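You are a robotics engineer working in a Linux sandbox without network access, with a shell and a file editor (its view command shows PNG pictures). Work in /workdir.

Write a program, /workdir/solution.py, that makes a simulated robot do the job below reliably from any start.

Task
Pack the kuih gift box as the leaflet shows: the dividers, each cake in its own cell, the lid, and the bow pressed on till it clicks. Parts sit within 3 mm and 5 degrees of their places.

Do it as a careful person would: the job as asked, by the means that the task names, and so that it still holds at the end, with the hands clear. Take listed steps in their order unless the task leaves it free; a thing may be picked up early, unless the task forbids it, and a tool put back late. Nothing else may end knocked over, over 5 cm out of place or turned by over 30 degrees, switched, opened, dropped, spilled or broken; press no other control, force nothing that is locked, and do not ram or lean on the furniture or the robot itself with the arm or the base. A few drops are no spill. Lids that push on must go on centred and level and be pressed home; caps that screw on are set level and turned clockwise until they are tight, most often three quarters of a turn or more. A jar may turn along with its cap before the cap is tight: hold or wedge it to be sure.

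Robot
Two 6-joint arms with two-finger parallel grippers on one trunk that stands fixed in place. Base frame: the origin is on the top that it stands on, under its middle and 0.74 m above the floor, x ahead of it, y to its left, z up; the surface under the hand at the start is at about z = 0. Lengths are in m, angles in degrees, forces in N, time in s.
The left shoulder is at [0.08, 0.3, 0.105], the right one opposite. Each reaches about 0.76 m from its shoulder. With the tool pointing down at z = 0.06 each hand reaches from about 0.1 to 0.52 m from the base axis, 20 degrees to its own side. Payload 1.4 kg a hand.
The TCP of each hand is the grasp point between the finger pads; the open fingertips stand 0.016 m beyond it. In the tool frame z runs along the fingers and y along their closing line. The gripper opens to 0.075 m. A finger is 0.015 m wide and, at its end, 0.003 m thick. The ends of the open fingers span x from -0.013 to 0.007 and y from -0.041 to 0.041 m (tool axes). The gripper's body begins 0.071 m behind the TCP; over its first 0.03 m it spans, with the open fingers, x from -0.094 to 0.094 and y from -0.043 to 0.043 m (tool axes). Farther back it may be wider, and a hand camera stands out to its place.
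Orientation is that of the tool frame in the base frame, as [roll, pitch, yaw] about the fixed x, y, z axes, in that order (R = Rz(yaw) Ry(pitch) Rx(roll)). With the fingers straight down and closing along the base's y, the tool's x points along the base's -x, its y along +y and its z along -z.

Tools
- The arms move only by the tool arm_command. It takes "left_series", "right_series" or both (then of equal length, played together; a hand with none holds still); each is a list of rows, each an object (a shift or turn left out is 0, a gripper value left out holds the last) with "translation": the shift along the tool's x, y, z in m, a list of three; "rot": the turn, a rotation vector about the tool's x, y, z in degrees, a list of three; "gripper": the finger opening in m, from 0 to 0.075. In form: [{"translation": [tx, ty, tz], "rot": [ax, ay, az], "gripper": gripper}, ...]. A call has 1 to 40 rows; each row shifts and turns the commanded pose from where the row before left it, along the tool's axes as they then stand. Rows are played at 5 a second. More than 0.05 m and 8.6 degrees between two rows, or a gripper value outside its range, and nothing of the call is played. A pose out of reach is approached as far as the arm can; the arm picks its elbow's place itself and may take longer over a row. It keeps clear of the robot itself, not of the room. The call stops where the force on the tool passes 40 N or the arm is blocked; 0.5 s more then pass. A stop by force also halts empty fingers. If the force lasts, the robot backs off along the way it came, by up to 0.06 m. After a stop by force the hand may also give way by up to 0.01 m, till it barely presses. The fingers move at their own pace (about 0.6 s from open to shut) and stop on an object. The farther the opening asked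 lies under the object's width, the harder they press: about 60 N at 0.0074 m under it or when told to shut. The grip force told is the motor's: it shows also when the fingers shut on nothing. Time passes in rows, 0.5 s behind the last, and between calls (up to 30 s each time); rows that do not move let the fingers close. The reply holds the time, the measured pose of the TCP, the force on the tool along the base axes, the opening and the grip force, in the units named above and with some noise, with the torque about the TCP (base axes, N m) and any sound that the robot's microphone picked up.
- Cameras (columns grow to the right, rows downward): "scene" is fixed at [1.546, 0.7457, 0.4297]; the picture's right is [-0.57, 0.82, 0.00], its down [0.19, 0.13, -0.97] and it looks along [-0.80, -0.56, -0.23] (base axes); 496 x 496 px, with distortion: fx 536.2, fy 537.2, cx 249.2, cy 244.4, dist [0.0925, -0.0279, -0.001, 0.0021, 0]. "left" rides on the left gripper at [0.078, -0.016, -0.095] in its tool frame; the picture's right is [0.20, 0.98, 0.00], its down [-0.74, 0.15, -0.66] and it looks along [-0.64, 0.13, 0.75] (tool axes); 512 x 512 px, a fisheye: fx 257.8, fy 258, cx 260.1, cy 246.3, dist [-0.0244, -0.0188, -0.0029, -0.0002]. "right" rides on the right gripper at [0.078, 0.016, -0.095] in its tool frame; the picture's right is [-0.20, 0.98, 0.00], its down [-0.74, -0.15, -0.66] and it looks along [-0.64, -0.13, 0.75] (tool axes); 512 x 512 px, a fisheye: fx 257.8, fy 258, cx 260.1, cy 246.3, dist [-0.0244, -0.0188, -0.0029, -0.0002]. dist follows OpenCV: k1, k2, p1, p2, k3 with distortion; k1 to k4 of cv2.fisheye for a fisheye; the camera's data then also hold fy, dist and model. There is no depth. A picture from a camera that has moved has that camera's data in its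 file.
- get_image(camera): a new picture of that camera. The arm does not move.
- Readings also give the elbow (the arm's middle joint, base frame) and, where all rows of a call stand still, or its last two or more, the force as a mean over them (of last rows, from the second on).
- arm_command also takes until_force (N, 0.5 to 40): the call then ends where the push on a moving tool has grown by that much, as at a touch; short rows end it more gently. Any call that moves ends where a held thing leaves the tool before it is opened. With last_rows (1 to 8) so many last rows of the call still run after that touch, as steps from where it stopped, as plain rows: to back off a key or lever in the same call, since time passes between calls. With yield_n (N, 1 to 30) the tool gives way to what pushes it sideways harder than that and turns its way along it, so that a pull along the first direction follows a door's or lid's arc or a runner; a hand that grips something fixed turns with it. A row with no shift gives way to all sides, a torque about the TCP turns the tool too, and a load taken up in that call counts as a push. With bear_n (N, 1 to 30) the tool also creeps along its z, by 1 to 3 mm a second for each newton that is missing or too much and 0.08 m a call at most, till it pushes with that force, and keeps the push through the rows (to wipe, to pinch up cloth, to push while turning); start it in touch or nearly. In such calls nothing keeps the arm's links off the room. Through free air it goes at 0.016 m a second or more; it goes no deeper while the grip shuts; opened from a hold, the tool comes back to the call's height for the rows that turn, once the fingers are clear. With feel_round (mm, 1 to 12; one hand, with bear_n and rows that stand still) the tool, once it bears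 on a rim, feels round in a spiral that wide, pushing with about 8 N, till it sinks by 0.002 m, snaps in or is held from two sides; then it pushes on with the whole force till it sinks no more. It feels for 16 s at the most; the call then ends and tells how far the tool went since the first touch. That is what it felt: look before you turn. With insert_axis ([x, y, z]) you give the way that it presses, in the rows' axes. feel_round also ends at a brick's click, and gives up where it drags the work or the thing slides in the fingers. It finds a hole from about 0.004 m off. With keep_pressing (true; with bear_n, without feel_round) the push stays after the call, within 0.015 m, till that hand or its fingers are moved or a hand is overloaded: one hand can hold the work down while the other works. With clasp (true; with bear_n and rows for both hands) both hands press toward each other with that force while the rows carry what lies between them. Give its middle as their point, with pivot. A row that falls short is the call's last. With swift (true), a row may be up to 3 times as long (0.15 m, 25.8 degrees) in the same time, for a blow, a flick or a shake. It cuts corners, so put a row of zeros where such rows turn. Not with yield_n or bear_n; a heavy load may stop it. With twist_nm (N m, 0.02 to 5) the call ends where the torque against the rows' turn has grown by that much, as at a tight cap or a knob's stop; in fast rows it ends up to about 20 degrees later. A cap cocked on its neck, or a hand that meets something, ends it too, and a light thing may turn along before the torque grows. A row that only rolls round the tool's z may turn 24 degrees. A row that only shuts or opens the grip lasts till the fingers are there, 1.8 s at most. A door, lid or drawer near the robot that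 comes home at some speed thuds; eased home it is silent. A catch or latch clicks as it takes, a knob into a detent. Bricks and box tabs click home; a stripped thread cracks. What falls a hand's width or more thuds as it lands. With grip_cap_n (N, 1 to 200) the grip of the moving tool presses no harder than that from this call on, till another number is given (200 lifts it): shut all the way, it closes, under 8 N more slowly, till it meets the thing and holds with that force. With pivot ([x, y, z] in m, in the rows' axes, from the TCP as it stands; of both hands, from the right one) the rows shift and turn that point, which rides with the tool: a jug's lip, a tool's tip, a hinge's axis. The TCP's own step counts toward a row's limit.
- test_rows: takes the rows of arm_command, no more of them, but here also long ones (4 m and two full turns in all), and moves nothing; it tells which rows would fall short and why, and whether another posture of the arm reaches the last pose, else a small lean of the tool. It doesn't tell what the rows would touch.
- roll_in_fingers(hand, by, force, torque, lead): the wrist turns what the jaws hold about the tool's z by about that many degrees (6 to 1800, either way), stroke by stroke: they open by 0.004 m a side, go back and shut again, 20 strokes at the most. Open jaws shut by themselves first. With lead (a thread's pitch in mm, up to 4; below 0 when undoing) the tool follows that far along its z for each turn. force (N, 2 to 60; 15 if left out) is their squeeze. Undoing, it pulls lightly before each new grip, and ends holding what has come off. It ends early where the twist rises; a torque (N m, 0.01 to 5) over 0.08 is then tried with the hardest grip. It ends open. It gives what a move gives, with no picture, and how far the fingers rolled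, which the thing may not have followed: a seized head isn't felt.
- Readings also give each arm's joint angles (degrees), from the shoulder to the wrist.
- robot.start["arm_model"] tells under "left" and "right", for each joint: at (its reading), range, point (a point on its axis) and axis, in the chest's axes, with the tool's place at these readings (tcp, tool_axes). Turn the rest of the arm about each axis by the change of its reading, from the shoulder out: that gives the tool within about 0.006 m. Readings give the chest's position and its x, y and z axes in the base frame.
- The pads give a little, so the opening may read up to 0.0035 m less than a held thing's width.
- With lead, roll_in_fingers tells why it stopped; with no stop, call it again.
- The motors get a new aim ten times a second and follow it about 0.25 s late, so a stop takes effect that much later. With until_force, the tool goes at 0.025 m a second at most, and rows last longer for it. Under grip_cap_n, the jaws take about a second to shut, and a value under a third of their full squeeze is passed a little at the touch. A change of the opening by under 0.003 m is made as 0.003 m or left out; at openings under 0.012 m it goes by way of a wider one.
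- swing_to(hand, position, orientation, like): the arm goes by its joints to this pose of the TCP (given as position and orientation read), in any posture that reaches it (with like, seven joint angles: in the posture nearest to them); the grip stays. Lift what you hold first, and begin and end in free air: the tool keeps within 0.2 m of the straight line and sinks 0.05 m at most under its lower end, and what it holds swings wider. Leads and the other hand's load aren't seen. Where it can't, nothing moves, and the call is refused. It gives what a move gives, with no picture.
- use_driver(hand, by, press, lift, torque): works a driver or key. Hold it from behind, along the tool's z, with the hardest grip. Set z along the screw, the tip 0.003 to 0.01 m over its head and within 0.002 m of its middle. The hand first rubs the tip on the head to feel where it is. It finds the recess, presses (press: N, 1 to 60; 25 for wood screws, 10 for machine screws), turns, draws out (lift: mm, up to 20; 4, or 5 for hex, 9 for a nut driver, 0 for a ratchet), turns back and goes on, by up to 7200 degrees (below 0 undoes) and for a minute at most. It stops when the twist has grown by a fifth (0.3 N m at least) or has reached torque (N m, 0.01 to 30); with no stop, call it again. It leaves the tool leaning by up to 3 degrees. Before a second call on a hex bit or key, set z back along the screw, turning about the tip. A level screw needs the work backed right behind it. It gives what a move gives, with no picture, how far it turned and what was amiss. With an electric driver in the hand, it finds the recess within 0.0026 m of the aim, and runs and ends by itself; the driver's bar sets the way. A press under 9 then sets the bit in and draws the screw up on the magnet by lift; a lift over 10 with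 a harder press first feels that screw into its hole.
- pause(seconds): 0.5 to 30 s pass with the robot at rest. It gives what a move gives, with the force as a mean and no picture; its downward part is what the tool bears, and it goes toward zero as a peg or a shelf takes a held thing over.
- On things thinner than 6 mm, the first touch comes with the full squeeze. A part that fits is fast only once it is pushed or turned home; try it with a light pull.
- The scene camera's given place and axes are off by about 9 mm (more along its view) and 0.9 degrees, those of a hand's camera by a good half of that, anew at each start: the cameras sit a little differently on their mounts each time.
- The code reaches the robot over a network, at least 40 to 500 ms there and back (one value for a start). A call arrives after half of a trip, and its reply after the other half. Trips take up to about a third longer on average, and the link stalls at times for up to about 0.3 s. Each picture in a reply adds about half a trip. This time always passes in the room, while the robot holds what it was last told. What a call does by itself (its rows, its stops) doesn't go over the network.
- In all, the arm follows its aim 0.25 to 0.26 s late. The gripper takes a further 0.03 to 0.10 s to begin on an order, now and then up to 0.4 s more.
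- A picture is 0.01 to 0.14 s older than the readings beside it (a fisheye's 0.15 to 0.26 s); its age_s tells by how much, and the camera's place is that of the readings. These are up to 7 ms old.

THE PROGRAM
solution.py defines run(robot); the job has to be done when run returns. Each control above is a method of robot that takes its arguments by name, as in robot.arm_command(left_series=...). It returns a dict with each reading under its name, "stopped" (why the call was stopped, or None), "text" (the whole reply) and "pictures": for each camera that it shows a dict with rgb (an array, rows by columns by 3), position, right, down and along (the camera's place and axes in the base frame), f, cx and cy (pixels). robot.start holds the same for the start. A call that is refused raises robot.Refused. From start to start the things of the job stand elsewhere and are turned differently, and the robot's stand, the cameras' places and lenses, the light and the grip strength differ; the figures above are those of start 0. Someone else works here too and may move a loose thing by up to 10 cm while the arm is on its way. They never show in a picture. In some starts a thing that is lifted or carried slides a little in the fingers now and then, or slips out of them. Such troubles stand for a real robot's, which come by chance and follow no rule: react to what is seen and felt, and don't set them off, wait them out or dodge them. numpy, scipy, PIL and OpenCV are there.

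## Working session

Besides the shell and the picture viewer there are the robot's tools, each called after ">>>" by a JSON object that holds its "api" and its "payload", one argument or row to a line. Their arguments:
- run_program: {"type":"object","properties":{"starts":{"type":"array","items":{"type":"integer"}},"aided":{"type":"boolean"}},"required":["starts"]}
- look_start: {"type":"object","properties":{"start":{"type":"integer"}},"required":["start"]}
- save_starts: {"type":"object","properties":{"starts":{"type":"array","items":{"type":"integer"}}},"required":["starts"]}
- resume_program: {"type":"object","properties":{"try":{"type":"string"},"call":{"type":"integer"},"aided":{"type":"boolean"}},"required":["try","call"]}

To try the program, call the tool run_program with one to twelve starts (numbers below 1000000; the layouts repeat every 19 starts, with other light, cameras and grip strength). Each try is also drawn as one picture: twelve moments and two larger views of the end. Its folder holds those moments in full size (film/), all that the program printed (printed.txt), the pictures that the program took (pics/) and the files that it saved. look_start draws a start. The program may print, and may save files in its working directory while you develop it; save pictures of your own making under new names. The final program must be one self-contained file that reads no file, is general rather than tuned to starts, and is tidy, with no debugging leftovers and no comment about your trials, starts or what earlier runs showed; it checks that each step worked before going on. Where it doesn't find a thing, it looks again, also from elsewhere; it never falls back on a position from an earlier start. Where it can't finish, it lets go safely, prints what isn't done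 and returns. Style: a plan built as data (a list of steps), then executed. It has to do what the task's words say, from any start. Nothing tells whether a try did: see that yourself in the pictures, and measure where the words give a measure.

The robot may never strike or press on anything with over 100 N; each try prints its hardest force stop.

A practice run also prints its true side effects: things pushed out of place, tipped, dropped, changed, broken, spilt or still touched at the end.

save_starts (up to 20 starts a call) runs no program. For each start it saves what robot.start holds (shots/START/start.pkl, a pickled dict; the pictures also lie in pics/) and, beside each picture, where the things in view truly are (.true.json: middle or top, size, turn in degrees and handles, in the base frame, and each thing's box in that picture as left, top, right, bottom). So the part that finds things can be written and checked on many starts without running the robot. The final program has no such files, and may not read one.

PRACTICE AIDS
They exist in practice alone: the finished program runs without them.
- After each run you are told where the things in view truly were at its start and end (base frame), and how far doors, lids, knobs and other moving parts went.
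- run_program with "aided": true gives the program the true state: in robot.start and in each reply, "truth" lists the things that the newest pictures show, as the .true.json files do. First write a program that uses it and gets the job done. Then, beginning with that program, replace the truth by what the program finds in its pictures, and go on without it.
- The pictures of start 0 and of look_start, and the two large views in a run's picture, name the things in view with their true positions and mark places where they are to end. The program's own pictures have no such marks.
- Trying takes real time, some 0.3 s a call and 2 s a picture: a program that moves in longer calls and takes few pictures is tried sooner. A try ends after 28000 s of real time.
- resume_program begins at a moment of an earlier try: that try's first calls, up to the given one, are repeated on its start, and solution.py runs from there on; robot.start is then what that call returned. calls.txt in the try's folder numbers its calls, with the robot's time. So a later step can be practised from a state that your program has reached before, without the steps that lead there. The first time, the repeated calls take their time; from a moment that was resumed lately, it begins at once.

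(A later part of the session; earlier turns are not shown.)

```bash
cd /workdir/dev; cat src/e_eye.py src/f_arm.py src/g_world.py
```

```text
class Thing(Node):
    """A thing on the table. Its pose counts once it is found; it is missed while it is not seen where it was."""

    def __init__(self, belief, kind):
        super().__init__(belief, None, np.eye(4), np.zeros(6))
        self.kind, self.shape, self.bulk = kind, SHAPES[kind], BULKS[kind]
        self.found, self.missed, self.seen, self.merit = False, False, None, 0.


GROUND = Shape([('table', brick((-1500, 1500), (-1500, 1500), (-10, 0)))])
WOBBLE = spread(.6, .6, .6, .15, .15, .15)      # what the arm's model leaves unexplained in a new posture
BLUR = spread(.25, .25, .25, .12, .12, .12)     # what a match gets wrong however clear the picture is
NUDGE = spread(3, 3, .3, .1, .1, 3)             # how far a resting thing may have been pushed unnoticed


class Eye:
    """One hand's tool and camera as nodes of the filter."""

    def __init__(self, belief, side, start):
        self.belief, self.side = belief, side
        self.chain = Chain(start['arm_model'][side], np.round(start['chest position'], 3))
        picture = start['pictures'][side]
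        axes = np.array([picture['right'], picture['down'], picture['along']]).T
        read = self.told(start)
        self.flange = Flange(belief, self.chain, self.chain.joints(read))
        self.tool = Node(belief, self.flange, np.eye(4), WOBBLE)
        mount = inv(read) @ frame(picture['position'], Rotation.from_matrix(axes).as_matrix())
        self.camera = Node(belief, self.tool, mount, spread(3.5, 3.5, 3.5, .5, .5, .5))
        self.opening, self.balance, self.view = start[side + '_width'], PALETTE[0], None

    def told(self, reply):
        turn = Rotation.from_euler('xyz', reply[self.side + '_orientation'], degrees=True)
        return frame(reply[self.side + '_position'], turn.as_matrix())

    def moved(self, q):
        """Takes in new motor angles: the gears' play changes sides and the unexplained error fades."""
        flange, change = self.flange, q - self.flange.q
        flange.q, flange.lash = q, np.clip(flange.lash - change[0], -flange.LASH, flange.LASH)
        keep = np.exp(-norm(change) / .6)
        self.tool.local = twist(keep * untwist(self.tool.local))
        self.belief.loosen(self.tool, WOBBLE * np.sqrt(1 - keep ** 2), keep)

    def take(self, picture, empty):
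        """Makes a picture the current view; empty fingers in it tell how the camera sits."""
        self.view = View(picture, self.camera.pose, self.balance)
        self.balance, hand = self.view.balance, hand_shape(round(self.opening / MM * 2) / 2)
        self.fingers = None
        if empty:
            self.fingers = match = self.match(self.tool, hand, [], spread(.3, .3, .3, .1, .1, .1))
            if match.share > .5:
                self.accept(self.tool, match, spread(.5, .3, .5, .5, .5, .5))
        self.view.cover(hand, inv(self.camera.local))

    def relation(self, node):
        """How a node's pose as the camera sees it depends on the filter's state."""
        return adjoint(inv(node.pose)) @ (node.jacobian() - self.camera.jacobian())

    def scene(self, things):
        seen_from = inv(self.camera.pose)
        return [(GROUND, seen_from)] + [(thing.shape, seen_from @ thing.pose) for thing in things]

    def match(self, node, shape, others, slack):
        J = self.relation(node)
        doubt = J @ self.belief.cover @ J.T + np.diag(slack ** 2)
        return Match(self.view, shape, inv(self.camera.pose) @ node.pose, doubt, self.scene(others))

    def accept(self, node, match, blur=BLUR, slack=None):
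        """Feeds a match to the filter. One that disagrees with it is put down to the thing having moved."""
        J, soften = self.relation(node), np.linalg.inv(np.eye(6) + match.weight * blur ** 2)
        weight, pull = soften @ match.weight, soften @ match.pull
        doubt = J @ self.belief.cover @ J.T
        scaled = np.linalg.solve(np.eye(6) + weight @ doubt, pull)
        rest = match.offset - doubt @ scaled
        match.surprise = scaled @ doubt @ scaled + rest @ weight @ rest
        if slack is not None and match.surprise > 20:
            self.belief.loosen(node, slack)
        self.belief.fuse(J, weight, pull)
# ---------------------------------------------------------------- moving

class Setback(Exception):
    """A move or a check did not go as meant; the step is tried afresh."""


FRICTION = np.array([.14, .35, .13, .2, .22, .17]) * DEG     # how far each joint trails its command


class Arm(Eye):
    """One arm. Poses are true ones in the base frame, except aim: the commanded pose, as the robot reads it."""

    def __init__(self, robot, belief, side):
        super().__init__(belief, side, robot.start)
        self.robot, self.aim, self.lead = robot, self.told(robot.start), np.zeros(6)
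        self.held, self.reply, self.heard = None, robot.start, ''
        self.camera_y = round(self.camera.local[1, 3] / MM)

    @property
    def q(self):
        return self.flange.q

    @property
    def pose(self):
        return self.tool.pose

    @property
    def force(self):
        return np.array(self.reply[self.side + '_ft_force'])

    def joints_for(self, poses):
        return self.flange.joints_for(poses)

    def strain(self, q):
        """How awkward each posture is: 0 at best, infinite where a joint is at its end or the reach runs out."""
        room = np.minimum(q - self.chain.low, self.chain.high - q) / DEG
        room[..., 2] = np.minimum(room[..., 2], (q[..., 2] / DEG - 10) / 2)
        return np.where(room.min(-1) > 1, (4 / (np.maximum(room, 1) + 3)).sum(-1) - .4, np.inf)

    def balls(self, q, opening=None):
        """Balls that fill the hand and the arm's links in each posture."""
        opening = self.opening if opening is None else opening
        hand = carry(self.flange.pose_at(q), hand_balls(round(opening / MM), self.camera_y))
        parts = np.array([.4, .7, 1, 1.2, 1.45, 1.7, 2, 2.5])
        links = np.maximum(1 - abs(parts[:, None] - np.arange(4)), 0) @ self.chain.links(q)
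        radii = np.broadcast_to(np.array([40, 40, 55, 65, 55, 45, 42, 42])[:, None] * MM, links.shape[:-1] + (1,))
        return np.concatenate([hand, np.concatenate([links, radii], -1)], -2)

    def send(self, poses, grip=None, **options):
        """Commands these poses, one a row; tells why the robot stopped short, if it did."""
        steps = untwist(inv(np.r_[[self.aim], poses[:-1]]) @ poses)
        rows = [dict(translation=step[:3].tolist(), rot=(step[3:] / DEG).tolist()) for step in steps]
        if grip is not None:
            rows[0]['gripper'] = float(np.clip(grip, 0, .075))
        for first in range(0, len(rows), 40):
            self.reply = self.robot.arm_command(**{self.side + '_series': rows[first:first + 40]}, **options)
            self.aim = poses[min(first + 40, len(rows)) - 1]
            self.moved(self.chain.joints(self.told(self.reply)))
            self.opening = self.reply[self.side + '_width']
            self.heard += self.reply['text']
            if self.reply['stopped']:
                self.aim, self.lead = self.told(self.reply), np.zeros(6)
                return self.reply['stopped']

    def follow(self, path, stride, free=False, **options):
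        """Moves through these postures by at most stride a row, leading each joint by its friction."""
        path = np.r_[[self.q], path]
        fine = np.concatenate([np.linspace(a, b, 12)[1:] for a, b in zip(path, path[1:])])
        start, leads = self.chain.joints(self.aim), [self.lead]
        for change in np.diff(fine, axis=0, prepend=path[:1]):
            leads.append(np.clip(leads[-1] + 3 * change, -FRICTION, FRICTION))
        fine = np.r_[[start], fine + leads[1:] + np.linspace(1, 0, len(fine))[:, None] * (start - self.q - self.lead)]
        poses = self.chain.tool(fine)
        steps = untwist(inv(poses[:-1]) @ poses[1:])
        way = np.r_[0, np.cumsum(np.maximum(norm(steps[:, :3]) / stride,
                                            norm(steps[:, 3:]) / min(stride * 5, 7.5 * DEG)) + 1e-9)]
        marks = np.linspace(0, way[-1], int(way[-1]) + 2)[1:]
        if way[-1] > 2:
            marks = np.r_[marks[0] / 3, marks[:-1], marks[-1] - marks[0] / 3, marks[-1]]
        rows = np.stack([np.interp(marks, way, joint) for joint in fine.T], -1)
        self.lead = leads[-1]
        stopped = self.send(self.chain.tool(rows), **options)
        if free and not stopped:
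            self.aim = self.chain.tool(rows[-1] + .3 * (self.q + self.lead - rows[-1]))
        return stopped

    def line(self, *goals, stride=.01, **options):
        """Moves the tool straight to each of these poses in turn."""
        poses = [between(a, b, np.linspace(0, 1, 9)[1:]) for a, b in zip([self.pose, *goals], goals)]
        path = self.joints_for(np.concatenate(poses) @ inv(self.tool.local))
        if (path[:, 2] < 2 * DEG).any() or (path < self.chain.low).any() or (path > self.chain.high).any():
            raise Setback('the way is out of reach')
        return self.follow(path, stride, **options)

    def miss(self, goal, lever=.04):
        """How far the tool is from a pose; a turn counts as it shows at the end of the lever."""
        error = untwist(inv(goal) @ self.pose)
        return np.hypot(norm(error[:3]), lever * norm(error[3:]))

    def settle(self, goal, within=.8 * MM, lever=.04):
        """Brings the tool to rest closely at a pose in free air."""
        for _ in range(5):
            if self.miss(goal, lever) < within:
                return
            if self.line(goal, free=True):
                raise Setback('the hand met something')

    def grip(self, opening, force=200):
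        self.send(self.aim[None].repeat(2, 0), grip=opening, grip_cap_n=force)
        return self.opening
# ---------------------------------------------------------------- the table

STOCK = ['box', 'tray', 'rack', 'leaflet', 'lid', 'bow', 'red cake'] + 2 * [
    'yellow divider', 'white divider', 'pink cake', 'yellow cake', 'blue cake', 'green cake']
CELL = 6 * MM
GRID = np.stack(np.meshgrid(np.arange(-.05, 1.05, CELL), np.arange(-.75, .75, CELL), indexing='ij'), -1)
ROUGH = spread(15, 15, .5, .1, .1, 12)          # how well a thing's pose is known when it is first spotted
SLIP = spread(3, 3, 3, 3, 3, 3)                 # how far a held thing may have slid unnoticed
SNUG = spread(.3, .3, .3, .1, .1, .3)


class World:
    """Both arms, and everything on the table as far as it is known."""

    def __init__(self, robot):
        self.robot, self.belief = robot, Belief()
        self.arms = [Arm(robot, self.belief, side) for side in ('left', 'right')]
        self.things = [Thing(self.belief, kind) for kind in STOCK]
        self.box, self.tray, self.rack, self.leaflet, self.lid, self.bow = self.things[:6]
        self.probe = Node(self.belief, None, np.eye(4), ROUGH)
        self.bare = np.zeros(GRID.shape[:2], bool)
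        self.looks = 0

    def found(self, *but):
        return [thing for thing in self.things if thing.found and thing not in but]

    def other(self, arm):
        return self.arms[arm is self.arms[0]]

    def look(self, arm, *wanted):
        """Takes a picture with this hand, follows the things that are known and seeks those that are not.

        Tells whether the wanted things were all seen in it.
        """
        arm.take(self.robot.get_image(camera=arm.side)['pictures'][arm.side], arm.held is None)
        self.looks += 1
        self.mask_robot(arm)
        eye = arm.camera.pose[:3, 3]
        for thing in sorted(self.found(), key=lambda t: (t is not self.box, -t.shape.radius / norm(t.pose[:3, 3] - eye))):
            self.track(arm, thing)
        for thing in self.things:
            if not thing.found:
                self.seek(arm, thing, .64)
            elif (thing.missed or thing in wanted and thing.merit < .8) and thing.parent is None:
                self.seek(arm, thing, max(.72, thing.merit + .06))
        self.chart(arm)
        return all(thing.seen == self.looks for thing in wanted)

    def mask_robot(self, arm):
        view, seen_from, other = arm.view, inv(arm.camera.pose), self.other(arm)
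        if TRUNK.gap(np.eye(4), np.r_[arm.camera.pose[:3, 3], 0][None]) > .01:
            view.cover(TRUNK, seen_from)
        for *centre, radius in carry(seen_from, other.balls(other.q)):
            size = np.arcsin(min((radius + .012) / norm(centre), 1)) * view.focus[0] * 1.15
            cv2.circle(view.clear, view.project(np.array(centre)).round().astype(int).tolist(), int(size), 0, -1)

    def judge(self, arm, node, shape, others, slack):
        """Matches a shape near a node's pose, and rates the match by its edges and its tints."""
        match = arm.match(node, shape, others, slack)
        pose = inv(arm.camera.pose) @ node.pose @ twist(match.offset)
        match.area, match.agrees = arm.view.agreement(shape, pose, arm.scene(others))
        match.merit = min((match.share + min(match.agrees, .9)) / 2, match.share + .17) * (match.length > 60)
        return match

    def blur(self, thing):
        return BLUR * (8 if thing in (self.tray, self.rack, self.leaflet) else 1)

    def track(self, arm, thing):
        """Refines a thing's pose if the picture shows it, and marks it as missed if it should but does not."""
        slack = SLIP if any(thing is holder.held for holder in self.arms) else NUDGE
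        match = self.judge(arm, thing, thing.shape, self.found(thing), slack / 3)
        thing.latest, thing.merit = match, match.merit
        if match.merit > .62 or thing is self.rack and match.share > .7 and match.length > 200:
            arm.accept(thing, match, self.blur(thing), slack)
            thing.missed, thing.seen = False, self.looks
        elif match.area > 400 and match.length > 90 and match.merit < .45 or match.area > 150 and match.agrees < .25:
            thing.missed = thing is not self.leaflet

    def unexplained(self, arm, thing, others):
        """The pixels that show neither the robot nor a known thing that could be taken for this one."""
        view, clear = arm.view, arm.view.clear
        view.clear = clear.copy()
        for known in others:
            if not known.missed and known not in (self.box, self.lid) and (known is not self.tray or 'cake' not in thing.kind):
                view.cover(known.shape, inv(arm.camera.pose) @ known.pose, 2)
        free, view.clear = view.clear, clear
        return free

    def places(self, step):
        places = GRID[::step, ::step].reshape(-1, 2)
        if self.leaflet.found:
            places = places[(places - self.leaflet.pose[:2, 3]) @ self.leaflet.pose[:2, 0] > -.25]
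        return places

    def seek(self, arm, thing, least):
        """Looks for a thing anywhere in the picture, and takes the best match with more than the least merit."""
        kind = 'full rack' if thing is self.rack else thing.kind
        if 'divider' in kind and not self.rack.found or 'cake' in kind and not self.tray.found:
            return
        others = [other for other in self.found(thing) if other.parent is not thing]
        shape, look, best = SHAPES[kind], LOOKS[kind], None
        places = self.places(3 if thing is self.leaflet else 2 if thing in (self.box, self.tray) else 1)
        for pose, score in arm.view.spot(look, arm.camera.pose, self.unexplained(arm, thing, others), places, 4):
            if norm(pose[:3, 3] - arm.camera.pose[:3, 3]) > .8 or thing is self.leaflet and score < .68:
                continue
            for turn in [0] if look[0] or kind in ('bow', 'red cake') else [0, 30, 60]:
                guess = pose @ flat(0, 0, turn * DEG, self.level(kind, pose))
                self.probe.put(None, guess, ROUGH)
                match = self.judge(arm, self.probe, shape, others, SNUG)
                fit = guess @ twist(match.offset)
                if DEBUG and kind in DEBUG:
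                    print('   seek', kind, fit[:2, 3].round(2), 'sc %.2f sh %.2f len %d area %d agr %.2f' % (score, match.share, match.length, match.area, match.agrees))
                if match.merit > least and not any(twin.kind == kind and norm((twin.pose - fit)[:3, 3]) < .015 for twin in others):
                    least, best = match.merit, (guess, match)
            if least > .88:
                break
        if best:
            known = thing.found
            thing.put(None, best[0], ROUGH)
            arm.accept(thing, best[1], self.blur(thing))
            thing.found, thing.missed, thing.seen, thing.merit = True, False, self.looks, least
            if thing is self.rack and not known:
                self.fill_rack()

    def fill_rack(self):
        for kind, y in SLOTS:
            divider = next(thing for thing in self.things if thing.kind == kind and not thing.found)
            divider.put(self.rack, self.rack.pose @ shift(0, y * MM, 6 * MM), spread(2, .5, .3, .5, .1, .3))
            divider.found = True

    def level(self, kind, pose):
        """The height of what a thing of this kind stands on at this place."""
        for holder, height in ((self.tray, 4 * MM), (self.box, FLOOR)):
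            if holder.found and holder.kind != kind and (abs((inv(holder.pose) @ pose)[:2, 3]) < holder.shape.high[0]).all():
                return height
        return 0.

    def chart(self, arm):
        """Notes the spots of the table that this picture shows to be bare."""
        if any(thing.seen == self.looks for thing in self.things):
            points = apply(inv(arm.camera.pose), np.insert(GRID, 2, 0, -1))
            bare = cv2.erode(arm.view.tints['table'] * arm.view.clear, np.ones((5, 5)))
            self.bare |= (arm.view.sample(bare, arm.view.project(points)) > .8) & (norm(points) < .7)

    @staticmethod
    def cells(points):
        """Where points lie on the grid, as pixels."""
        return ((points[..., :2] - GRID[0, 0]) / CELL)[..., ::-1]

    def floor_plan(self, *but):
        """For each spot of the grid, how far it is from the table's edge and from the things on it."""
        table, taken = self.bare.astype(np.uint8), np.zeros(self.bare.shape, np.uint8)
        for thing in self.found():
            for corners in thing.bulk.corners:
                hull = cv2.convexHull(self.cells(apply(thing.pose, corners)).round().astype(np.int32))
                cv2.fillConvexPoly(table, hull, int(thing is not self.leaflet))
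                if thing not in but and thing.parent not in but:
                    cv2.fillConvexPoly(taken, hull, 1)
        table = cv2.morphologyEx(table, cv2.MORPH_CLOSE, np.ones((15, 15)))
        taken[TRUNK.gap(np.eye(4), np.insert(GRID, [2, 2], .02, -1)[..., None, :]) < 0] = 1
        return cv2.distanceTransform(table * (1 - taken), cv2.DIST_L2, 5) * CELL - CELL
```

```bash
cd /workdir/dev; cat src/h_moves.py src/i_ways.py
```

```text
# ---------------------------------------------------------------- getting about

def leaning(tilt):
    """The tool pointing down and ahead along x, tilted by so many degrees from upright."""
    return about(1, np.pi - np.asarray(tilt) * DEG)


def raised(poses, up, back=0.):
    return shift(z=up) @ poses @ shift(z=-back)


def stance(arm, heading, out, up, tilt):
    """The posture with the TCP at this heading (degrees), distance and height from the arm's base."""
    return arm.chain.joints(frame(arm.chain.base) @ about(2, np.asarray(heading) * DEG) @ shift(out, 0, up) @ leaning(tilt))


TUCKED = (.2, .32, 45)
# Where each hand looks from when things are sought: heading toward the other arm, distance, height, tilt.
LOOKOUTS = [(0, .22, .32, 45), (35, .28, .25, 22), (65, .27, .25, 22), (35, .3, .32, 50), (-10, .28, .25, 22)]
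FAR_LOOKOUTS = [(heading, out, up, tilt) for out, up, tilt in ((.45, .2, 40), (.3, .17, 10), (.56, .16, 45))
                for heading in (20, 45, -5, 70, -30, 90)]
TRAVEL = np.array([.45, .35, .3, .2, .15, .1])      # roughly how far each joint carries the hand (m a radian)


class Mover(World):
    """Moves the arms so that they keep clear of everything."""

    def __init__(self, robot):
        super().__init__(robot)
        self.dice = np.random.default_rng(1)

    def room(self, arm, q, opening=None, but=(), load=None, alone=False):
        """The least gap between the arm in each posture, with its load, and anything else."""
        balls, other = arm.balls(q, opening), self.other(arm)
        hand, own = balls[..., :-8, :], balls[..., -8:-6, :]
        if load is not None:
            balls = np.concatenate([carry(arm.flange.pose_at(q) @ load[1], load[0].bulk.balls), balls], -2)
        theirs = other.balls(other.q)[np.r_[0, 1, -24:0]]
        gaps = [(balls[..., 2] - balls[..., 3]).min(-1), TRUNK.gap(np.eye(4), np.delete(balls, [-8, -7], -2))]
        for some, more, spare in [(hand, own, .01)] + [(balls[..., ::2, :], theirs, .03)] * (not alone):
            apart = norm(some[..., :, None, :3] - more[..., None, :, :3]) - some[..., 3:] - more[..., None, :, 3]
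            gaps.append(apart.min((-1, -2)) - spare)
        for thing in self.found(arm.held, *but):
            gaps.append(thing.bulk.gap(thing.pose, balls) - .008 * (thing is self.leaflet))
        return np.min(gaps, 0)

    def route(self, arm, goal, margin=.014):
        """The shortest clear way to a posture over straight stretches of the joints, or None."""
        load = arm.held and (arm.held, arm.held.local)
        ends = np.array([arm.q, goal])
        tools, rooms = arm.flange.pose_at(ends), self.room(arm, ends, load=load)
        lifted = [arm.joints_for(raised(tools, up, back)) for up, back in ((.02, .02), (.04, 0), (.05, .05), (.1, .05), (.15, .15))]
        headings = np.sort(ends[:, 0]) / DEG + [-40, 40]
        drawn = stance(arm, *self.dice.uniform([headings[0], .2, .1, 10], [headings[1], .55, .35, 55], (40, 4)).T)
        drawn[:, 4:] = self.dice.random((40, 1)) * ends[self.dice.integers(2, size=40), 4:]
        stops = np.concatenate([*lifted, stance(arm, ends[:, 0] / DEG, *TUCKED), drawn])
        stops = stops[np.isfinite(arm.strain(stops))]
        stops = np.r_[ends, stops[self.room(arm, stops, load=load) > margin]]
        lengths = norm((stops[:, None] - stops) * TRAVEL) + .03
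        checked = set()
        while True:
            before = dijkstra(lengths, indices=1, return_predecessors=True)[1]
            if before[0] < 0:
                return None
            way = [0]
            while way[-1] != 1:
                way.append(before[way[-1]])
            for a, b in set(zip(way, way[1:])) - checked:
                q = np.linspace(stops[a], stops[b], int(lengths[a, b] / .012) + 2)
                away = norm(arm.flange.pose_at(q)[:, None, :3, 3] - tools[:, :3, 3])
                if (self.room(arm, q, load=load) < np.minimum((rooms - MM + .15 * away).min(1), margin)).any():
                    lengths[a, b] = lengths[b, a] = 0
                    break
                checked.add((a, b))
            else:
                return stops[way[1:]]

    def go(self, arm, goal, grip=None):
        """Travels to a posture."""
        way = self.route(arm, goal)
        if way is None:
            raise Setback('no clear way')
        for q in way:
            if arm.follow([q], .025 if arm.held else .04, free=True, grip=grip):
                raise Setback('the arm was stopped on its way')

    def park(self, arm):
        """Tucks an arm in, turned away from the other one."""
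        headings = np.array([10, 0, 20, -10, -20, -35]) * np.sign(arm.chain.base[1])
        q = stance(arm, headings, *TUCKED)
        q = q[np.argmax(np.minimum(self.room(arm, q), .04))]
        if norm(q - arm.q) > .1:
            self.go(arm, q)

    def use(self, arm):
        """Gets the other arm out of this one's way."""
        self.park(self.other(arm))
        return arm

    def rise(self):
        """Lifts both hands from where they start, before anything is known of the table."""
        for arm in self.arms:
            arm.follow([stance(arm, arm.q[0] / DEG, *place) for place in ((.33, .2, 15), (.22, .32, 45))], .04)

    def complete(self):
        return all(thing.found and not thing.missed for thing in self.things)

    def scan(self, lookouts, done):
        """Looks from one lookout after the other until done says so."""
        for arm in self.arms:
            for k, (heading, *place) in enumerate(lookouts):
                q = stance(arm, -heading * np.sign(arm.chain.base[1]), *place)
                if done():
                    return True
                if np.isfinite(arm.strain(q)) and self.room(arm, q, .075) > .02 and self.route(arm, q) is not None:
                    self.go(arm, q, grip=(.075, .05, .03, .015)[k % 4])
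                    self.look(arm)
            self.go(arm, stance(arm, 0, *TUCKED))
        return done()

    def vantages(self, arm, point):
        """Postures from which this hand's camera has the point in free view, the best first."""
        heading = np.arctan2(*(point - arm.chain.base)[1::-1])
        turn, tilt, far = self.dice.uniform([-40, 0, .2], [40, 55, .5], (300, 3)).T
        poses = (frame(point) @ about(2, heading + turn * DEG) @ leaning(tilt)
                 @ frame(far[:, None] * [.25, 0, -.97] - arm.camera.local[:3, 3]))
        q = arm.joints_for(poses)
        cost = arm.strain(q) + 8 * far + tilt / 60 + self.dice.random(300) * .5
        best = np.argsort(cost)[:min(40, np.isfinite(cost).sum())]
        best = best[self.room(arm, q[best]) > .025]
        return [(cost[k], arm, q[k]) for k in best]

    def inspect(self, thing):
        """Looks at a thing from close by, from elsewhere if need be, and at last all over the table."""
        for _ in range(3):
            choices = [choice for arm in self.arms for choice in self.vantages(arm, thing.pose[:3, 3])[:1]]
            if choices:
                _, arm, q = min(choices, key=lambda choice: choice[0])
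                self.go(self.use(arm), q)
                if self.look(arm, thing):
                    return
        thing.missed = True
        if not any(self.scan(lookouts, lambda: not thing.missed) for lookouts in (LOOKOUTS, FAR_LOOKOUTS)):
            raise Setback(f'the {thing.kind} is nowhere to be seen')

    def survey(self):
        """Finds everything, and learns on the way how the arms and cameras truly stand."""
        self.scan(LOOKOUTS, lambda: False)
        if self.leaflet.found:
            self.scan(FAR_LOOKOUTS, lambda: all(thing.found for thing in self.things))
        missing = [thing.kind for thing in self.things if not thing.found]
        if missing:
            raise Setback('not found: ' + ', '.join(missing))
# ---------------------------------------------------------------- choosing grips

def pinch(x, low, tilt):
    """The tool in a thing's axes, its pads at x and its lowest point at low (mm), tilted by so many degrees."""
    rise = 9 * np.sin(abs(tilt) * DEG) + 8 * np.cos(tilt * DEG)
    return shift(x * MM, 0, (low + rise) * MM) @ leaning(tilt) @ shift(2 * MM, 0, -6 * MM)


class Hold:
    """The ways to grip a kind of thing: variants (tool pose, cost), each in all turns of the thing's symmetry."""

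    def __init__(self, turns, variants, width, spare, force):
        poses, costs = zip(*variants)
        self.grasps = about(2, np.arange(turns) * 2 * np.pi / turns)[:, None] @ np.array(poses)
        self.costs, self.width, self.spare, self.force = np.array(costs), width * MM, spare * MM, force


def upright(low, tilts):
    return [(pinch(0, low, tilt), ((tilt - 12) / 30) ** 2) for tilt in tilts]


CAKE_TILTS = (-8, 2, 12, 20, 28, 35, 42)
DIVIDER = Hold(2, [(pinch(x, 10, tilt), (tilt / 50) ** 4 + max(-x - 50 + tilt / 3, 0) ** 2 / 1500)
                   for x in (-77, -70, -62, -54, -46, -8) for tilt in (0, 10, 20, 28, 35, 41, 46, 50, 53, 55)], 3, 14, 200)
HOLDS = {
    'yellow divider': DIVIDER,
    'white divider': DIVIDER,
    **{tint + ' cake': Hold(4, upright(6, CAKE_TILTS), 32, 18, 3.5) for tint in ('pink', 'yellow', 'blue', 'green')},
    'red cake': Hold(24, upright(4.5, CAKE_TILTS), 35, 18, 3.5),
    'lid': Hold(4, [(about(2, turn * DEG) @ pose, cost) for turn in range(0, 90, 15)
                    for pose, cost in upright(19.5, (0, 10, 18, 25, 32, 38, 44))], 15.6, 22, 200),
    'bow': Hold(24, upright(14, CAKE_TILTS), 45, 20, 20),
    'box': Hold(4, [(shift(0, 91.5 * MM) @ about(2, turn) @ pinch(x, 23, tilt), (tilt / 45) ** 2 + abs(x) / 150)
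                    for turn in (0, np.pi) for x in (-59, 0, 59) for tilt in (0, 12, 24, 36, 46)], 3, 18, 30),
}
PICK_LIFTS = ((0, 0), (.012, .003), (.028, .028))       # up and back along the tool: at the thing, above it, hovering
PUT_LIFTS = ((0, 0), (.05, 0))


@dataclass
class Way:
    """One way to do a step: the arm, the thing, the tool in the thing's axes and the thing's place in the box."""
    cost: float
    arm: Arm
    thing: Thing
    grasp: np.ndarray
    place: np.ndarray


class Planner(Mover):
    """Weighs the grips by reach and by room."""

    def __init__(self, robot):
        super().__init__(robot)
        self.packed = {}

    def efforts(self, arm, poses, lifts, opening=None, but=()):
        """The cost of having the tool at each pose and above it; room counts if an opening is given."""
        q = arm.joints_for(np.array([raised(poses, *lift) for lift in lifts]))
        cost = arm.strain(q).max(0)
        able = np.isfinite(cost)
        if opening and able.any():
            room = self.room(arm, q[:, able], opening, but, alone=True).min(0)
            cost[able] += np.where(room > MM, 2 * MM / np.maximum(room, MM), np.inf)
        return cost

    def picks(self, arm, thing, but=()):
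        hold = HOLDS[thing.kind]
        under = [self.rack] * ('divider' in thing.kind) + [self.tray] * ('cake' in thing.kind)
        return hold.costs + self.efforts(arm, thing.pose @ hold.grasps, PICK_LIFTS, hold.width + hold.spare,
                                         (thing, *under, *but))

    def puts(self, arm, step, boxes, but=None):
        hold = HOLDS[step.kind]
        poses = (boxes @ raised(step.place, .01 * ('divider' in step.kind)))[..., None, None, :, :] @ hold.grasps
        return self.efforts(arm, poses, PUT_LIFTS, but and hold.width + 5 * MM, but)

    def spares(self, step):
        return [thing for thing in self.found(*self.packed.values()) if thing.kind == step.kind]

    def way(self, step, things=None):
        """The best way to do a step with the box where it stands, or None."""
        best, grasps = None, HOLDS[step.kind].grasps
        for arm, thing in itertools.product(self.arms, things or self.spares(step)):
            picks = self.picks(arm, thing)
            if np.isfinite(picks).any():
                puts = self.puts(arm, step, self.box.pose, (thing,))
                costs = picks.min(0) + puts.min(0) + .3 * norm(arm.pose[:3, 3] - thing.pose[:3, 3])
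                k = costs.argmin()
                if costs[k] < (best.cost if best else np.inf):
                    grasp = grasps[picks[:, k].argmin(), k]
                    best = Way(costs[k], arm, thing, grasp, step.place @ grasps[puts[:, k].argmin(), k] @ inv(grasp))
        return best

    def footing(self, plan, poses, half=97):
        """The least room round a square footprint at each pose."""
        points = np.concatenate([square(half, 0, 7), brick((-half, half), (-half, half), [0]), square(55, 0), square(18, 0, 1)])
        return View.sample(plan, self.cells(apply(poses, points * MM))).min(-1)

    def slide(self, thing, goal, plan):
        """A way for a flat thing over the table to a goal, as a stack of poses, or None."""
        start, parts = thing.pose, np.linspace(0, 1, 13)
        corners = [goal, frame(goal[:3, 3], start[:3, :3]), frame(start[:3, 3], goal[:3, :3])]
        for corner in corners:
            poses = np.r_[between(start, corner, parts), between(corner, goal, parts[1:])]
            room = self.footing(plan, poses)
            if (room >= np.minimum(room[0] - 2 * MM, .008)).all():
                return poses

    def drag(self, poses):
        """The best arm and grip on the box's wall to lead it through these poses, or None."""
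        hold, choices = HOLDS['box'], []
        grasps, inside = hold.grasps.reshape(-1, 4, 4), [t for t in self.found() if t.parent is self.box]
        for arm in self.arms:
            cost = self.picks(arm, self.box).ravel() + arm.strain(arm.joints_for(poses[:, None] @ grasps)).max(0)
            choices += [(cost[k], arm, grasps[k]) for k in np.argsort(cost)[:8] if np.isfinite(cost[k])]
        for _, arm, grasp in sorted(choices, key=lambda choice: choice[0]):
            q = arm.joints_for(np.r_[poses @ grasp, [raised(poses[-1] @ grasp, *PICK_LIFTS[-1])]])
            if np.isfinite(arm.strain(q)).all() and self.room(arm, q, .02, (self.box, *inside), alone=True).min() > 6 * MM:
                return arm, grasp

    def ease(self, steps):
        """What these steps cost on average with the box where it stands; the first of them has to be possible."""
        total = 0
        for step in steps:
            ways = [self.way(step, [thing]) for thing in self.spares(step)]
            costs = [way.cost if way else 20 for way in ways]
            if step is steps[0] and min(costs) >= 20:
                return np.inf
            total += np.mean(costs)
        return total / len(steps)

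    def stand(self, steps):
        """A better stand for the box, with its way there and the grip for it; None if it is well where it is."""
        box, plan = self.box, self.floor_plan(self.box)
        here, now = box.local, self.ease(steps)
        if now < 2:
            return None
        spots = GRID[::4, ::4][plan[::4, ::4] > .1]
        spots = spots[norm(spots - here[:2, 3]) < .4]
        turns = np.arange(-90, 90, 15)[:, None] * DEG
        poses = flat(*spots.T, yaw_of(here) + turns).reshape(-1, 4, 4)
        poses = poses[self.footing(plan, poses) > .012]
        turned = abs(wrap(yaw_of(poses) - yaw_of(here), 2 * np.pi if self.packed else np.pi / 2))
        fuss = .5 + norm(poses[:, :2, 3] - here[:2, 3]) + .15 * turned
        rough = fuss.copy()
        for step in steps:
            costs = np.full((len(self.spares(step)), len(poses)), 20.)
            for arm in self.arms:
                picks = np.array([self.picks(arm, thing, (box,)).min(0) for thing in self.spares(step)])
                if np.isfinite(picks).any():
                    costs = np.minimum(costs, (picks[:, None] + self.puts(arm, step, poses).min(1)).min(-1))
            rough += costs.mean(0) / len(steps)
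        best, tried = None, 0
        for k in np.argsort(rough):
            if rough[k] > now - .1 or tried > (12 if best else 80):
                break
            if not np.isfinite(rough[k]):
                continue
            goal = poses[k] if self.packed else poses[k] @ about(2, -wrap(yaw_of(poses[k]) - yaw_of(here), 2 * np.pi)
                                                                 + wrap(yaw_of(poses[k]) - yaw_of(here), np.pi / 2))
            path = self.slide(box, goal, plan)
            if path is None:
                continue
            tried += 1
            rough[(norm(poses[:, :2, 3] - goal[:2, 3]) < .03) & (abs(wrap(yaw_of(poses) - yaw_of(poses[k]))) < .3)] = np.inf
            box.local = poses[k]
            cost = self.ease(steps) + fuss[k]
            box.local = here
            grip = cost < now and self.drag(path)
            if grip:
                now, best = cost, (path, *grip, inv(goal) @ poses[k])
        return best
```

```bash
cd /workdir/dev; cat src/j_work.py src/k_plan.py x1.py harness.py build.py; cat rec.py dbg.py; ls; ls ../runs/011_start0
```

```text
# ---------------------------------------------------------------- the work

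def apart(a, b):
    """The distance and the angle between two poses."""
    step = untwist(inv(a) @ b)
    return norm(step[:3]), norm(step[3:])


class Packer(Planner):
    """Does the steps of the plan, and checks each."""

    def confirm(self, arm, thing, expected=None):
        """Makes sure by a picture that a thing is there, and about where it was expected."""
        if not self.look(arm, thing):
            raise Setback(f'the {thing.kind} is not seen')
        if expected is not None and (np.array(apart(thing.pose, expected)) > (.012, 10 * DEG)).any():
            raise Setback(f'the {thing.kind} is not where it was')

    def shift_tool(self, arm, *goals, stride=.01):
        if arm.line(*goals, stride=stride):
            raise Setback('the hand met something')

    def seize(self, arm, thing, grasp):
        """Brings the open fingers round a thing, looking on the way, and shuts them."""
        hold, planned = HOLDS[thing.kind], thing.pose
        self.go(self.use(arm), arm.joints_for(raised(planned @ grasp, *PICK_LIFTS[-1])), grip=hold.width + hold.spare)
        self.confirm(arm, thing, planned)
        self.shift_tool(arm, raised(thing.pose @ grasp, *PICK_LIFTS[1]))
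        self.confirm(arm, thing, planned)
        arm.settle(thing.pose @ grasp, MM)
        width = arm.grip(0, hold.force)
        arm.held = thing
        thing.put(arm.tool, thing.pose, spread(1.5, 1.5, 1, 1.5, 1, 2))
        if abs(width - hold.width) > 5 * MM:
            raise Setback(f'the grip on the {thing.kind} is amiss')

    def release(self, arm, parent, spare=8 * MM):
        thing, arm.held = arm.held, None
        thing.put(parent, thing.pose, spread(1.5, 1.5, 1.5, 1, 1, 2))
        arm.grip(HOLDS[thing.kind].width + spare)

    def lay_flat(self, thing):
        thing.put(None, flat(*thing.pose[:2, 3], yaw_of(thing.pose)), spread(2, 2, .3, .1, .1, 1.5))

    def stage(self, steps):
        """Slides the box by its wall to where these steps are in good reach."""
        stand = self.stand(steps)
        if stand:
            path, arm, grasp, relabel = stand
            self.seize(arm, self.box, grasp)
            self.shift_tool(arm, *raised(path[1:] @ grasp, 1.5 * MM), path[-1] @ grasp, stride=.012)
            self.release(arm, None, 14 * MM)
            self.lay_flat(self.box)
            self.box.local = self.box.local @ relabel
            self.box.put(None, self.box.pose, spread(2, 2, .3, .1, .1, 1.5))
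            self.shift_tool(arm, *[raised(arm.pose, *lift) for lift in PICK_LIFTS[1:]])
            self.confirm(arm, self.box)

    def fetch(self, way):
        """Picks a part up and brings it over its place."""
        arm, thing = way.arm, way.thing
        self.seize(arm, thing, way.grasp)
        self.shift_tool(arm, *[raised(arm.pose, *lift) for lift in PICK_LIFTS[1:]], stride=.008)
        self.confirm(arm, thing)
        planned = self.box.pose
        self.go(arm, arm.joints_for(self.bearing(way, shift(z=PUT_LIFTS[-1][0]))))
        self.look(arm, thing, self.box)

    def bearing(self, way, offset):
        """The tool pose that has the held part at its place, but for an offset in the place's axes."""
        return self.box.pose @ way.place @ offset @ inv(way.thing.local)

    def set_cake(self, way):
        arm = way.arm
        self.shift_tool(arm, self.bearing(way, shift(z=.05)), self.bearing(way, shift(z=.006)))
        self.look(arm, way.thing, self.box)
        arm.settle(self.bearing(way, shift(z=.003)), .7 * MM)
        self.shift_tool(arm, self.bearing(way, shift(z=-.5 * MM)))
        self.release(arm, self.box)
        self.shift_tool(arm, raised(arm.pose, .05))

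    def slot_divider(self, way):
        """Dips the far end in behind the rim, leads it to the far wall and lowers the near end after it."""
        arm, ahead = way.arm, np.sign(way.grasp[0, 0] * -1)

        def pose(height, along, dip):
            far_end = shift(ahead * LENGTH / 2)
            return self.bearing(way, shift(ahead * along, 0, height - FLOOR) @ far_end @ about(1, ahead * dip * DEG) @ inv(far_end))

        self.shift_tool(arm, pose(.048, -.009, 2), pose(.034, -.009, 4.5))
        self.look(arm, way.thing, self.box)
        arm.settle(pose(.0305, -.009, 4.5), MM, .12)
        self.look(arm, way.thing, self.box)
        arm.settle(pose(.0295, -.009, 4.5), MM, .12)
        heights = FLOOR + np.arange(0, .013, MM)
        q = arm.joints_for(np.array([pose(height, 0, 0) for height in heights]))
        low = heights[np.argmax(np.r_[self.room(arm, q, .011)[:-1] > 1.5 * MM, True])]
        self.shift_tool(arm, pose(.0295, .002, 4.5), stride=.004)
        self.shift_tool(arm, pose(.0295, .002, 0), pose(.022, .001, 0), pose(low, .001, 0), stride=.004)
        self.low = low
        self.look(arm, way.thing, self.box)
        self.release(arm, self.box)
        self.shift_tool(arm, raised(arm.pose, .02, .005), raised(arm.pose, .04, .02))
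# ---------------------------------------------------------------- the plan

@dataclass(eq=False)
class Step:
    """One part of the leaflet: its picture's number, the kind of part and its place in the box's axes."""
    picture: int
    kind: str
    place: np.ndarray


def in_cell(picture, tint, column, row):
    return Step(picture, tint + ' cake', shift(column * PITCH, row * PITCH, FLOOR))


PLAN = [
    Step(2, 'yellow divider', flat(0, PITCH / 2, 0, FLOOR)),
    Step(2, 'yellow divider', flat(0, -PITCH / 2, 0, FLOOR)),
    Step(3, 'white divider', flat(PITCH / 2, 0, np.pi / 2, FLOOR)),
    Step(3, 'white divider', flat(-PITCH / 2, 0, np.pi / 2, FLOOR)),
    in_cell(4, 'yellow', 1, 1), in_cell(4, 'pink', 0, 1), in_cell(4, 'blue', -1, 1),
    in_cell(5, 'red', 0, 0), in_cell(5, 'green', 1, 0), in_cell(5, 'green', -1, 0),
    in_cell(6, 'blue', 1, -1), in_cell(6, 'pink', 0, -1), in_cell(6, 'yellow', -1, -1),
    Step(7, 'lid', shift(z=24 * MM)),
    Step(8, 'bow', shift(z=42 * MM)),
]
import sys;sys.path.insert(0,'/workdir/dev')
from harness import *
def job(W):
    W.rise();W.survey();log('surveyed');t0=time.time()
    pickle.dump(dict(things=[(t.kind,t.pose) for t in W.things],bare=W.bare),open('world.pkl','wb'))
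    W.stage(PLAN[:4]);print('staged %.0fs'%(time.time()-t0),W.box.pose[:2,3]*1e3,yaw_of(W.box.pose)/DEG)
    for k,step in enumerate(PLAN[:7]):
        if k==4:W.stage(PLAN[4:13])
        way=W.way(step);log('STEP',k,step.kind,way.arm.side,way.cost,untwist(way.grasp)/U)
        W.fetch(way)
        (W.slot_divider if k<4 else W.set_cake)(way);W.packed[step]=way.thing
        W.look(way.arm,way.thing,W.box);print(k,step.kind,'%.1f'%way.cost,W.low,err(W,way));log('ERR',err(W,way))
def run(robot):main(robot,job)
"""dev: runs a function on a Packer with logging, drawn pictures and a recording."""
import sys,os,time,traceback,pickle;sys.path.insert(0,'/workdir/dev')
import sol,dbg,cv2,numpy as np
from sol import *
from rec import Recorder,Replay
np.set_printoptions(precision=1,suppress=True,linewidth=200)
U=spread(1,1,1,1,1,1)
LOG=[]
def log(*a):LOG.append(' '.join(str(x) for x in a))
def instrument(W,out='.',draw=True):
    look=W.look
    def lk(arm,*wanted):
        r=look(arm,*wanted)
        log('look',W.looks,arm.side,dbg.tracks(W,wanted) if wanted else '','MISSED '+','.join(dbg.short(t) for t in W.things if t.missed) if any(t.missed for t in W.things) else '', 'inhand %s'%(untwist(arm.held.local)/U) if arm.held else '')
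        if draw:cv2.imwrite(f'{out}/L{W.looks:03d}.jpg',dbg.draw(W,arm,sol),[1,88])
        return r
    W.look=lk
    for a in W.arms:
        def send(poses,grip=None,a=a,f=a.send,**kw):
            r=f(poses,grip,**kw);e=a.told(a.reply)
            ex=[x for x in a.reply['text'].split('\n') if not x.startswith(('left','right','time','chest'))]
            log(' ',len(W.robot.log) if isinstance(W.robot,Recorder) else W.robot.n,'t%.0f'%a.reply['time'],a.side[0],len(poses),'p',a.pose[:3,3]*1e3,'lag',(poses[-1]-e)[:3,3]*1e3,'F',a.force,'w%.1f g%.1f'%(a.opening*1e3,a.reply[a.side+'_grip_force']),r or '',' '.join(ex)[:200])
            return r
        a.send=send
        def follow(path,stride,a=a,f=a.follow,**kw):
            r=f(path,stride,**kw);g=a.chain.tool(np.array(path[-1]));e=a.chain.tool(a.q)
            LOG[-1]+=' miss %s %.1f'%((e-g)[:3,3]*1e3,sol.apart(e,g)[1]/DEG);return r
        a.follow=follow
def main(robot,job,out='.'):
    R=robot if isinstance(robot,Replay) else Recorder(robot);W=Packer(R);instrument(W,out);t0=time.time()
    try:job(W)
    except Replay.End as e:print('replay ends at',e)
    except Exception:
        print(traceback.format_exc()[-700:])
    print('real %.0fs cpu %.0fs looks %d'%(time.time()-t0,time.process_time(),W.looks))
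    open(out+'/log.txt','w').write('\n'.join(LOG))
    if R is not robot:R.save()
    return W
def err(W,way):return untwist(inv(W.box.pose@way.place)@way.thing.pose)/U
import glob,sys
def source(upto='z'):
    return '\n\n'.join(open(f).read().rstrip('\n')+'\n' for f in sorted(glob.glob('/workdir/dev/src/*.py')) if f.split('/')[-1][0]<=upto)
def load(upto='z',name='sol'):
    open(f'/workdir/dev/{name}.py','w').write(source(upto))
if __name__=='__main__':
    load()
    if len(sys.argv)>1:open('/workdir/solution.py','w').write(source() if sys.argv[1]=='final' else open(sys.argv[1]).read())
"""dev only: records every reply, so that a try can be replayed offline."""
import pickle,time,traceback,numpy as np,cv2
class Recorder:
    def __init__(s,robot):s.robot=robot;s.start=robot.start;s.Refused=robot.Refused;s.log=[];s.truth={}
    def __getattr__(s,name):
        def call(**kw):
            r=getattr(s.robot,name)(**kw);s.log.append((name,kw,r));return r
        return call
    def save(s):pickle.dump((s.start,s.log),open('rec.pkl','wb'))
class Replay:
    class Refused(Exception):pass
    class End(BaseException):pass
    def __init__(s,path):s.start,s.log=pickle.load(open(path,'rb'));s.n=0
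    def __getattr__(s,name):
        def call(**kw):
            if s.n>=len(s.log) or s.log[s.n][0]!=name:raise Replay.End(s.n)
            s.n+=1;return s.log[s.n-1][2]
        return call
import numpy as np,cv2
def short(t):return ''.join(w[0] for w in t.kind.split()) if ' ' in t.kind else t.kind
def tracks(W,only=None):return ' '.join('%s:%d/%d/%d/%d'%(short(t),t.latest.share*100,t.latest.length,t.latest.area,t.latest.agrees*100) for t in (only or W.things) if hasattr(t,'latest') and t.latest.length>0)
def draw(W,a,S,scale=2):
    v=a.view;im=cv2.resize((255*np.clip(v.image[...,::-1]/255.,0,1)**.8).astype(np.uint8),None,fx=scale,fy=scale,interpolation=cv2.INTER_CUBIC)
    for t in W.found():
        pose=S.inv(a.camera.pose)@t.pose;o=S.Outline(v,t.shape,pose,a.scene(W.found(t)))
        for p in v.project(S.apply(pose,o.points)):
            cv2.circle(im,tuple(int(x) for x in np.round(((p+.5)*scale-.5)*16)),12,(255,255,0) if t.seen==W.looks else (0,0,255),-1,cv2.LINE_AA,4)
    return im[::-1,::-1].copy()
__pycache__
arm0.py
arm1.py
arm2.py
base.py
box1.pkl
box1.py
box2.pkl
box2.py
build.py
col1.py
data.py
dbg.py
det1.py
ed.py
fing1.py
fing2.py
fing3.py
fing4.py
fr1.py
fr2.py
geo.py
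geo2.py
harness.py
k2.py
kin.py
lay.png
lay3.py
layouts.py
layouts2.py
leaf1.py
m0.png
m12.png
m18.png
m6.png
models.py
mont.py
o21.pkl
o26.pkl
off.py
plot.py
px.pkl
rec.py
rect.py
sim.py
sol.py
src
sur1.py
t.py
tint1.py
v.png
vis.py
x1.py
z.png
L001.jpg
L002.jpg
L003.jpg
L004.jpg
L005.jpg
L006.jpg
L007.jpg
L008.jpg
L009.jpg
L010.jpg
L011.jpg
L012.jpg
L013.jpg
L014.jpg
L015.jpg
L016.jpg
L017.jpg
L018.jpg
L019.jpg
calls.txt
film
film.png
log.txt
pics
printed.txt
rec.pkl
solution.py
world.pkl
```

```bash
cd /workdir/dev; R=../runs/011_start0; python3 mont.py $R/L011.jpg $R/L015.jpg $R/L016.jpg $R/L017.jpg $R/L018.jpg $R/L019.jpg -c 3 -s 0.5; cat mont.py; cat $R/printed.txt | tail -30
```

```text
import sys,cv2,numpy as np
def mont(files,out,cols=3,scale=1.0,crop=None,rot=False):
    ims=[]
    for f in files:
        im=cv2.imread(f) if isinstance(f,str) else f
        if crop: im=im[crop[1]:crop[3],crop[0]:crop[2]]
        if rot: im=im[::-1,::-1]
        im=cv2.resize(im,None,fx=scale,fy=scale,interpolation=cv2.INTER_CUBIC if scale>1 else cv2.INTER_AREA)
        if isinstance(f,str): cv2.putText(im,f.split('/')[-1][:-4],(3,14),0,.5,(255,255,0),1)
        ims.append(im)
    H=max(i.shape[0] for i in ims);W=max(i.shape[1] for i in ims)
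    ims=[np.pad(i,((0,H-i.shape[0]),(0,W-i.shape[1]),(0,0))) for i in ims]
    cols=min(cols,len(ims))
    while len(ims)%cols: ims.append(ims[0]*0)
    cv2.imwrite(out,np.vstack([np.hstack(ims[i:i+cols]) for i in range(0,len(ims),cols)]))
if __name__=='__main__':
    import argparse
    a=argparse.ArgumentParser();a.add_argument('f',nargs='+');a.add_argument('-c',type=int,default=3);a.add_argument('-s',type=float,default=1);a.add_argument('-k',type=int,nargs=4);a.add_argument('-r',action='store_true');a.add_argument('-o',default='/workdir/dev/v.png')
    a=a.parse_args();mont(a.f,a.o,a.c,a.s,a.k,a.r)
staged 3s [500.8  -9.3] 147.5947767587993
0 yellow divider 2.5 0.011 [-1.2  0.8  8.6 -0.2  0.5  0.4]
Traceback (most recent call last):
  File "/workdir/dev/harness.py", line 31, in main
    try:job(W)
        ~~~^^^
  File "solution.py", line 10, in job
    W.fetch(way)
    ~~~~~~~^^^^^
  File "/workdir/dev/sol.py", line 1506, in fetch
    self.seize(arm, thing, way.grasp)
    ~~~~~~~~~~^^^^^^^^^^^^^^^^^^^^^^^
  File "/workdir/dev/sol.py", line 1479, in seize
    raise Setback(f'the grip on the {thing.kind} is amiss')
sol.Setback: the grip on the yellow divider is amiss

real 94s cpu 15s looks 19
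```

View /workdir/dev/v.png

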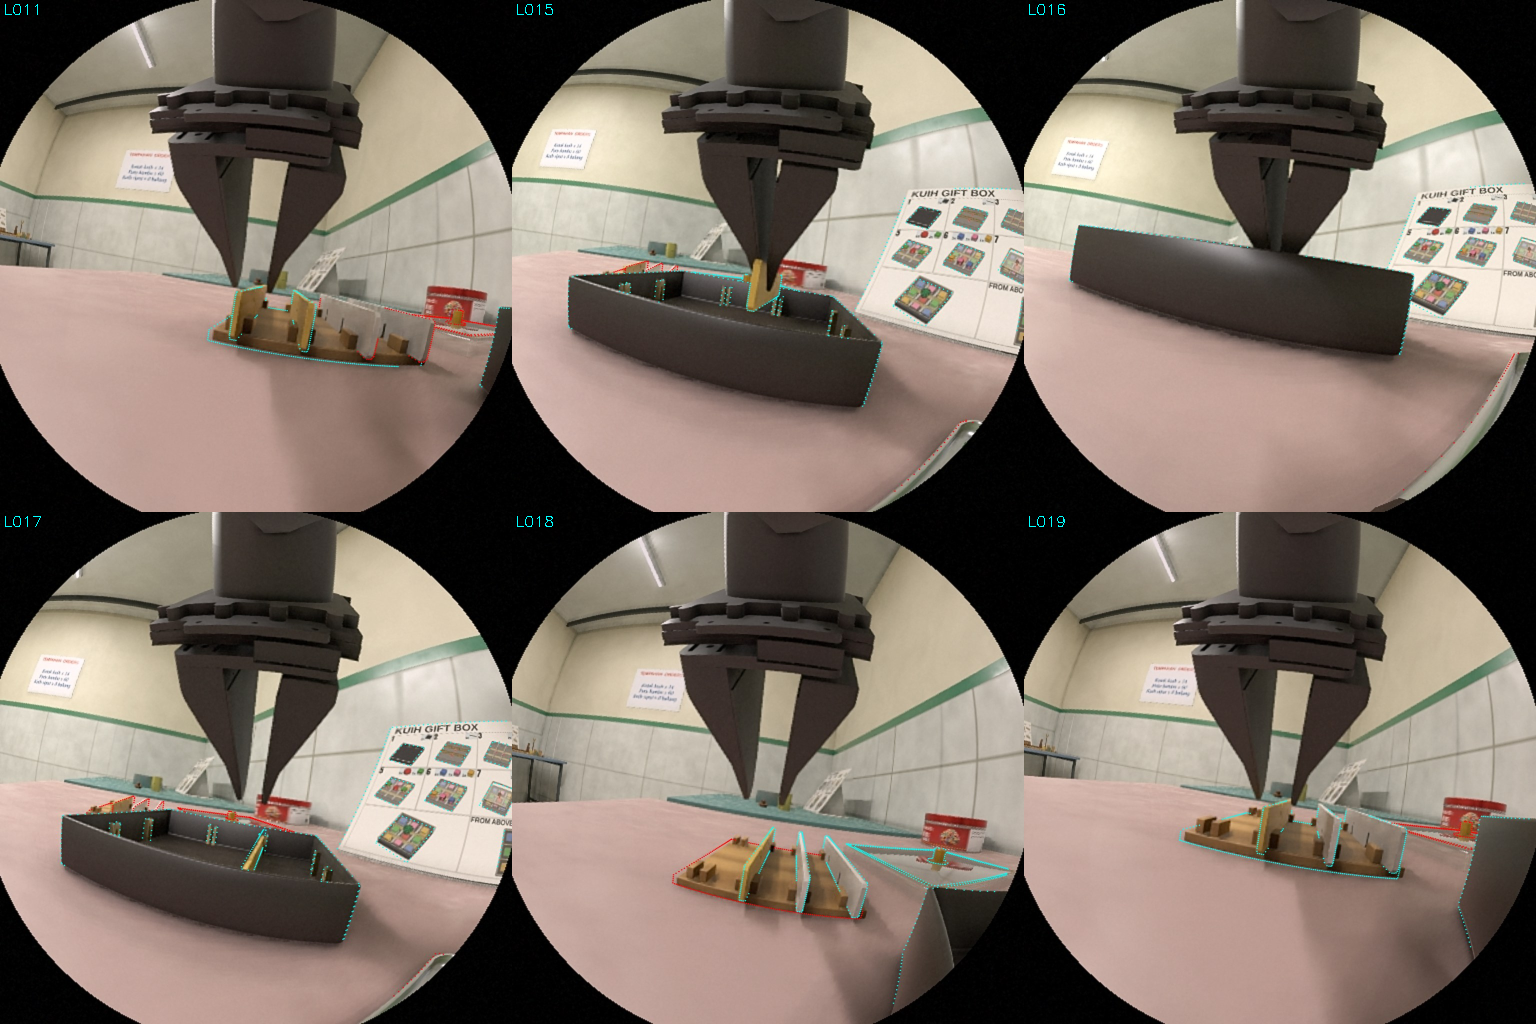

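```bash
cd /workdir/dev; python3 -c "
import cv2
im=cv2.imread('../runs/011_start0/film.png');print(im.shape)
h=im.shape[0]
cv2.imwrite('v.png',im[int(h*.5):])
"; ls ../runs/011_start0/film; cat ../shots/0/*.true.json 2>/dev/null | head -c 1500; ls ../shots/0 ../shots/0/*
```

```text
(1000, 1280, 3)
00_0s.png
01_6s.png
02_13s.png
03_25s.png
04_30s.png
05_40s.png
06_45s.png
07_52s.png
08_57s.png
09_71s.png
10_76s.png
11_79s.png
../shots/0/start.pkl

../shots/0:
pics
start.pkl

../shots/0/pics:
000_left.json
000_left.png
000_left.true.json
000_right.json
000_right.png
000_right.true.json
000_scene.json
000_scene.png
000_scene.true.json
```

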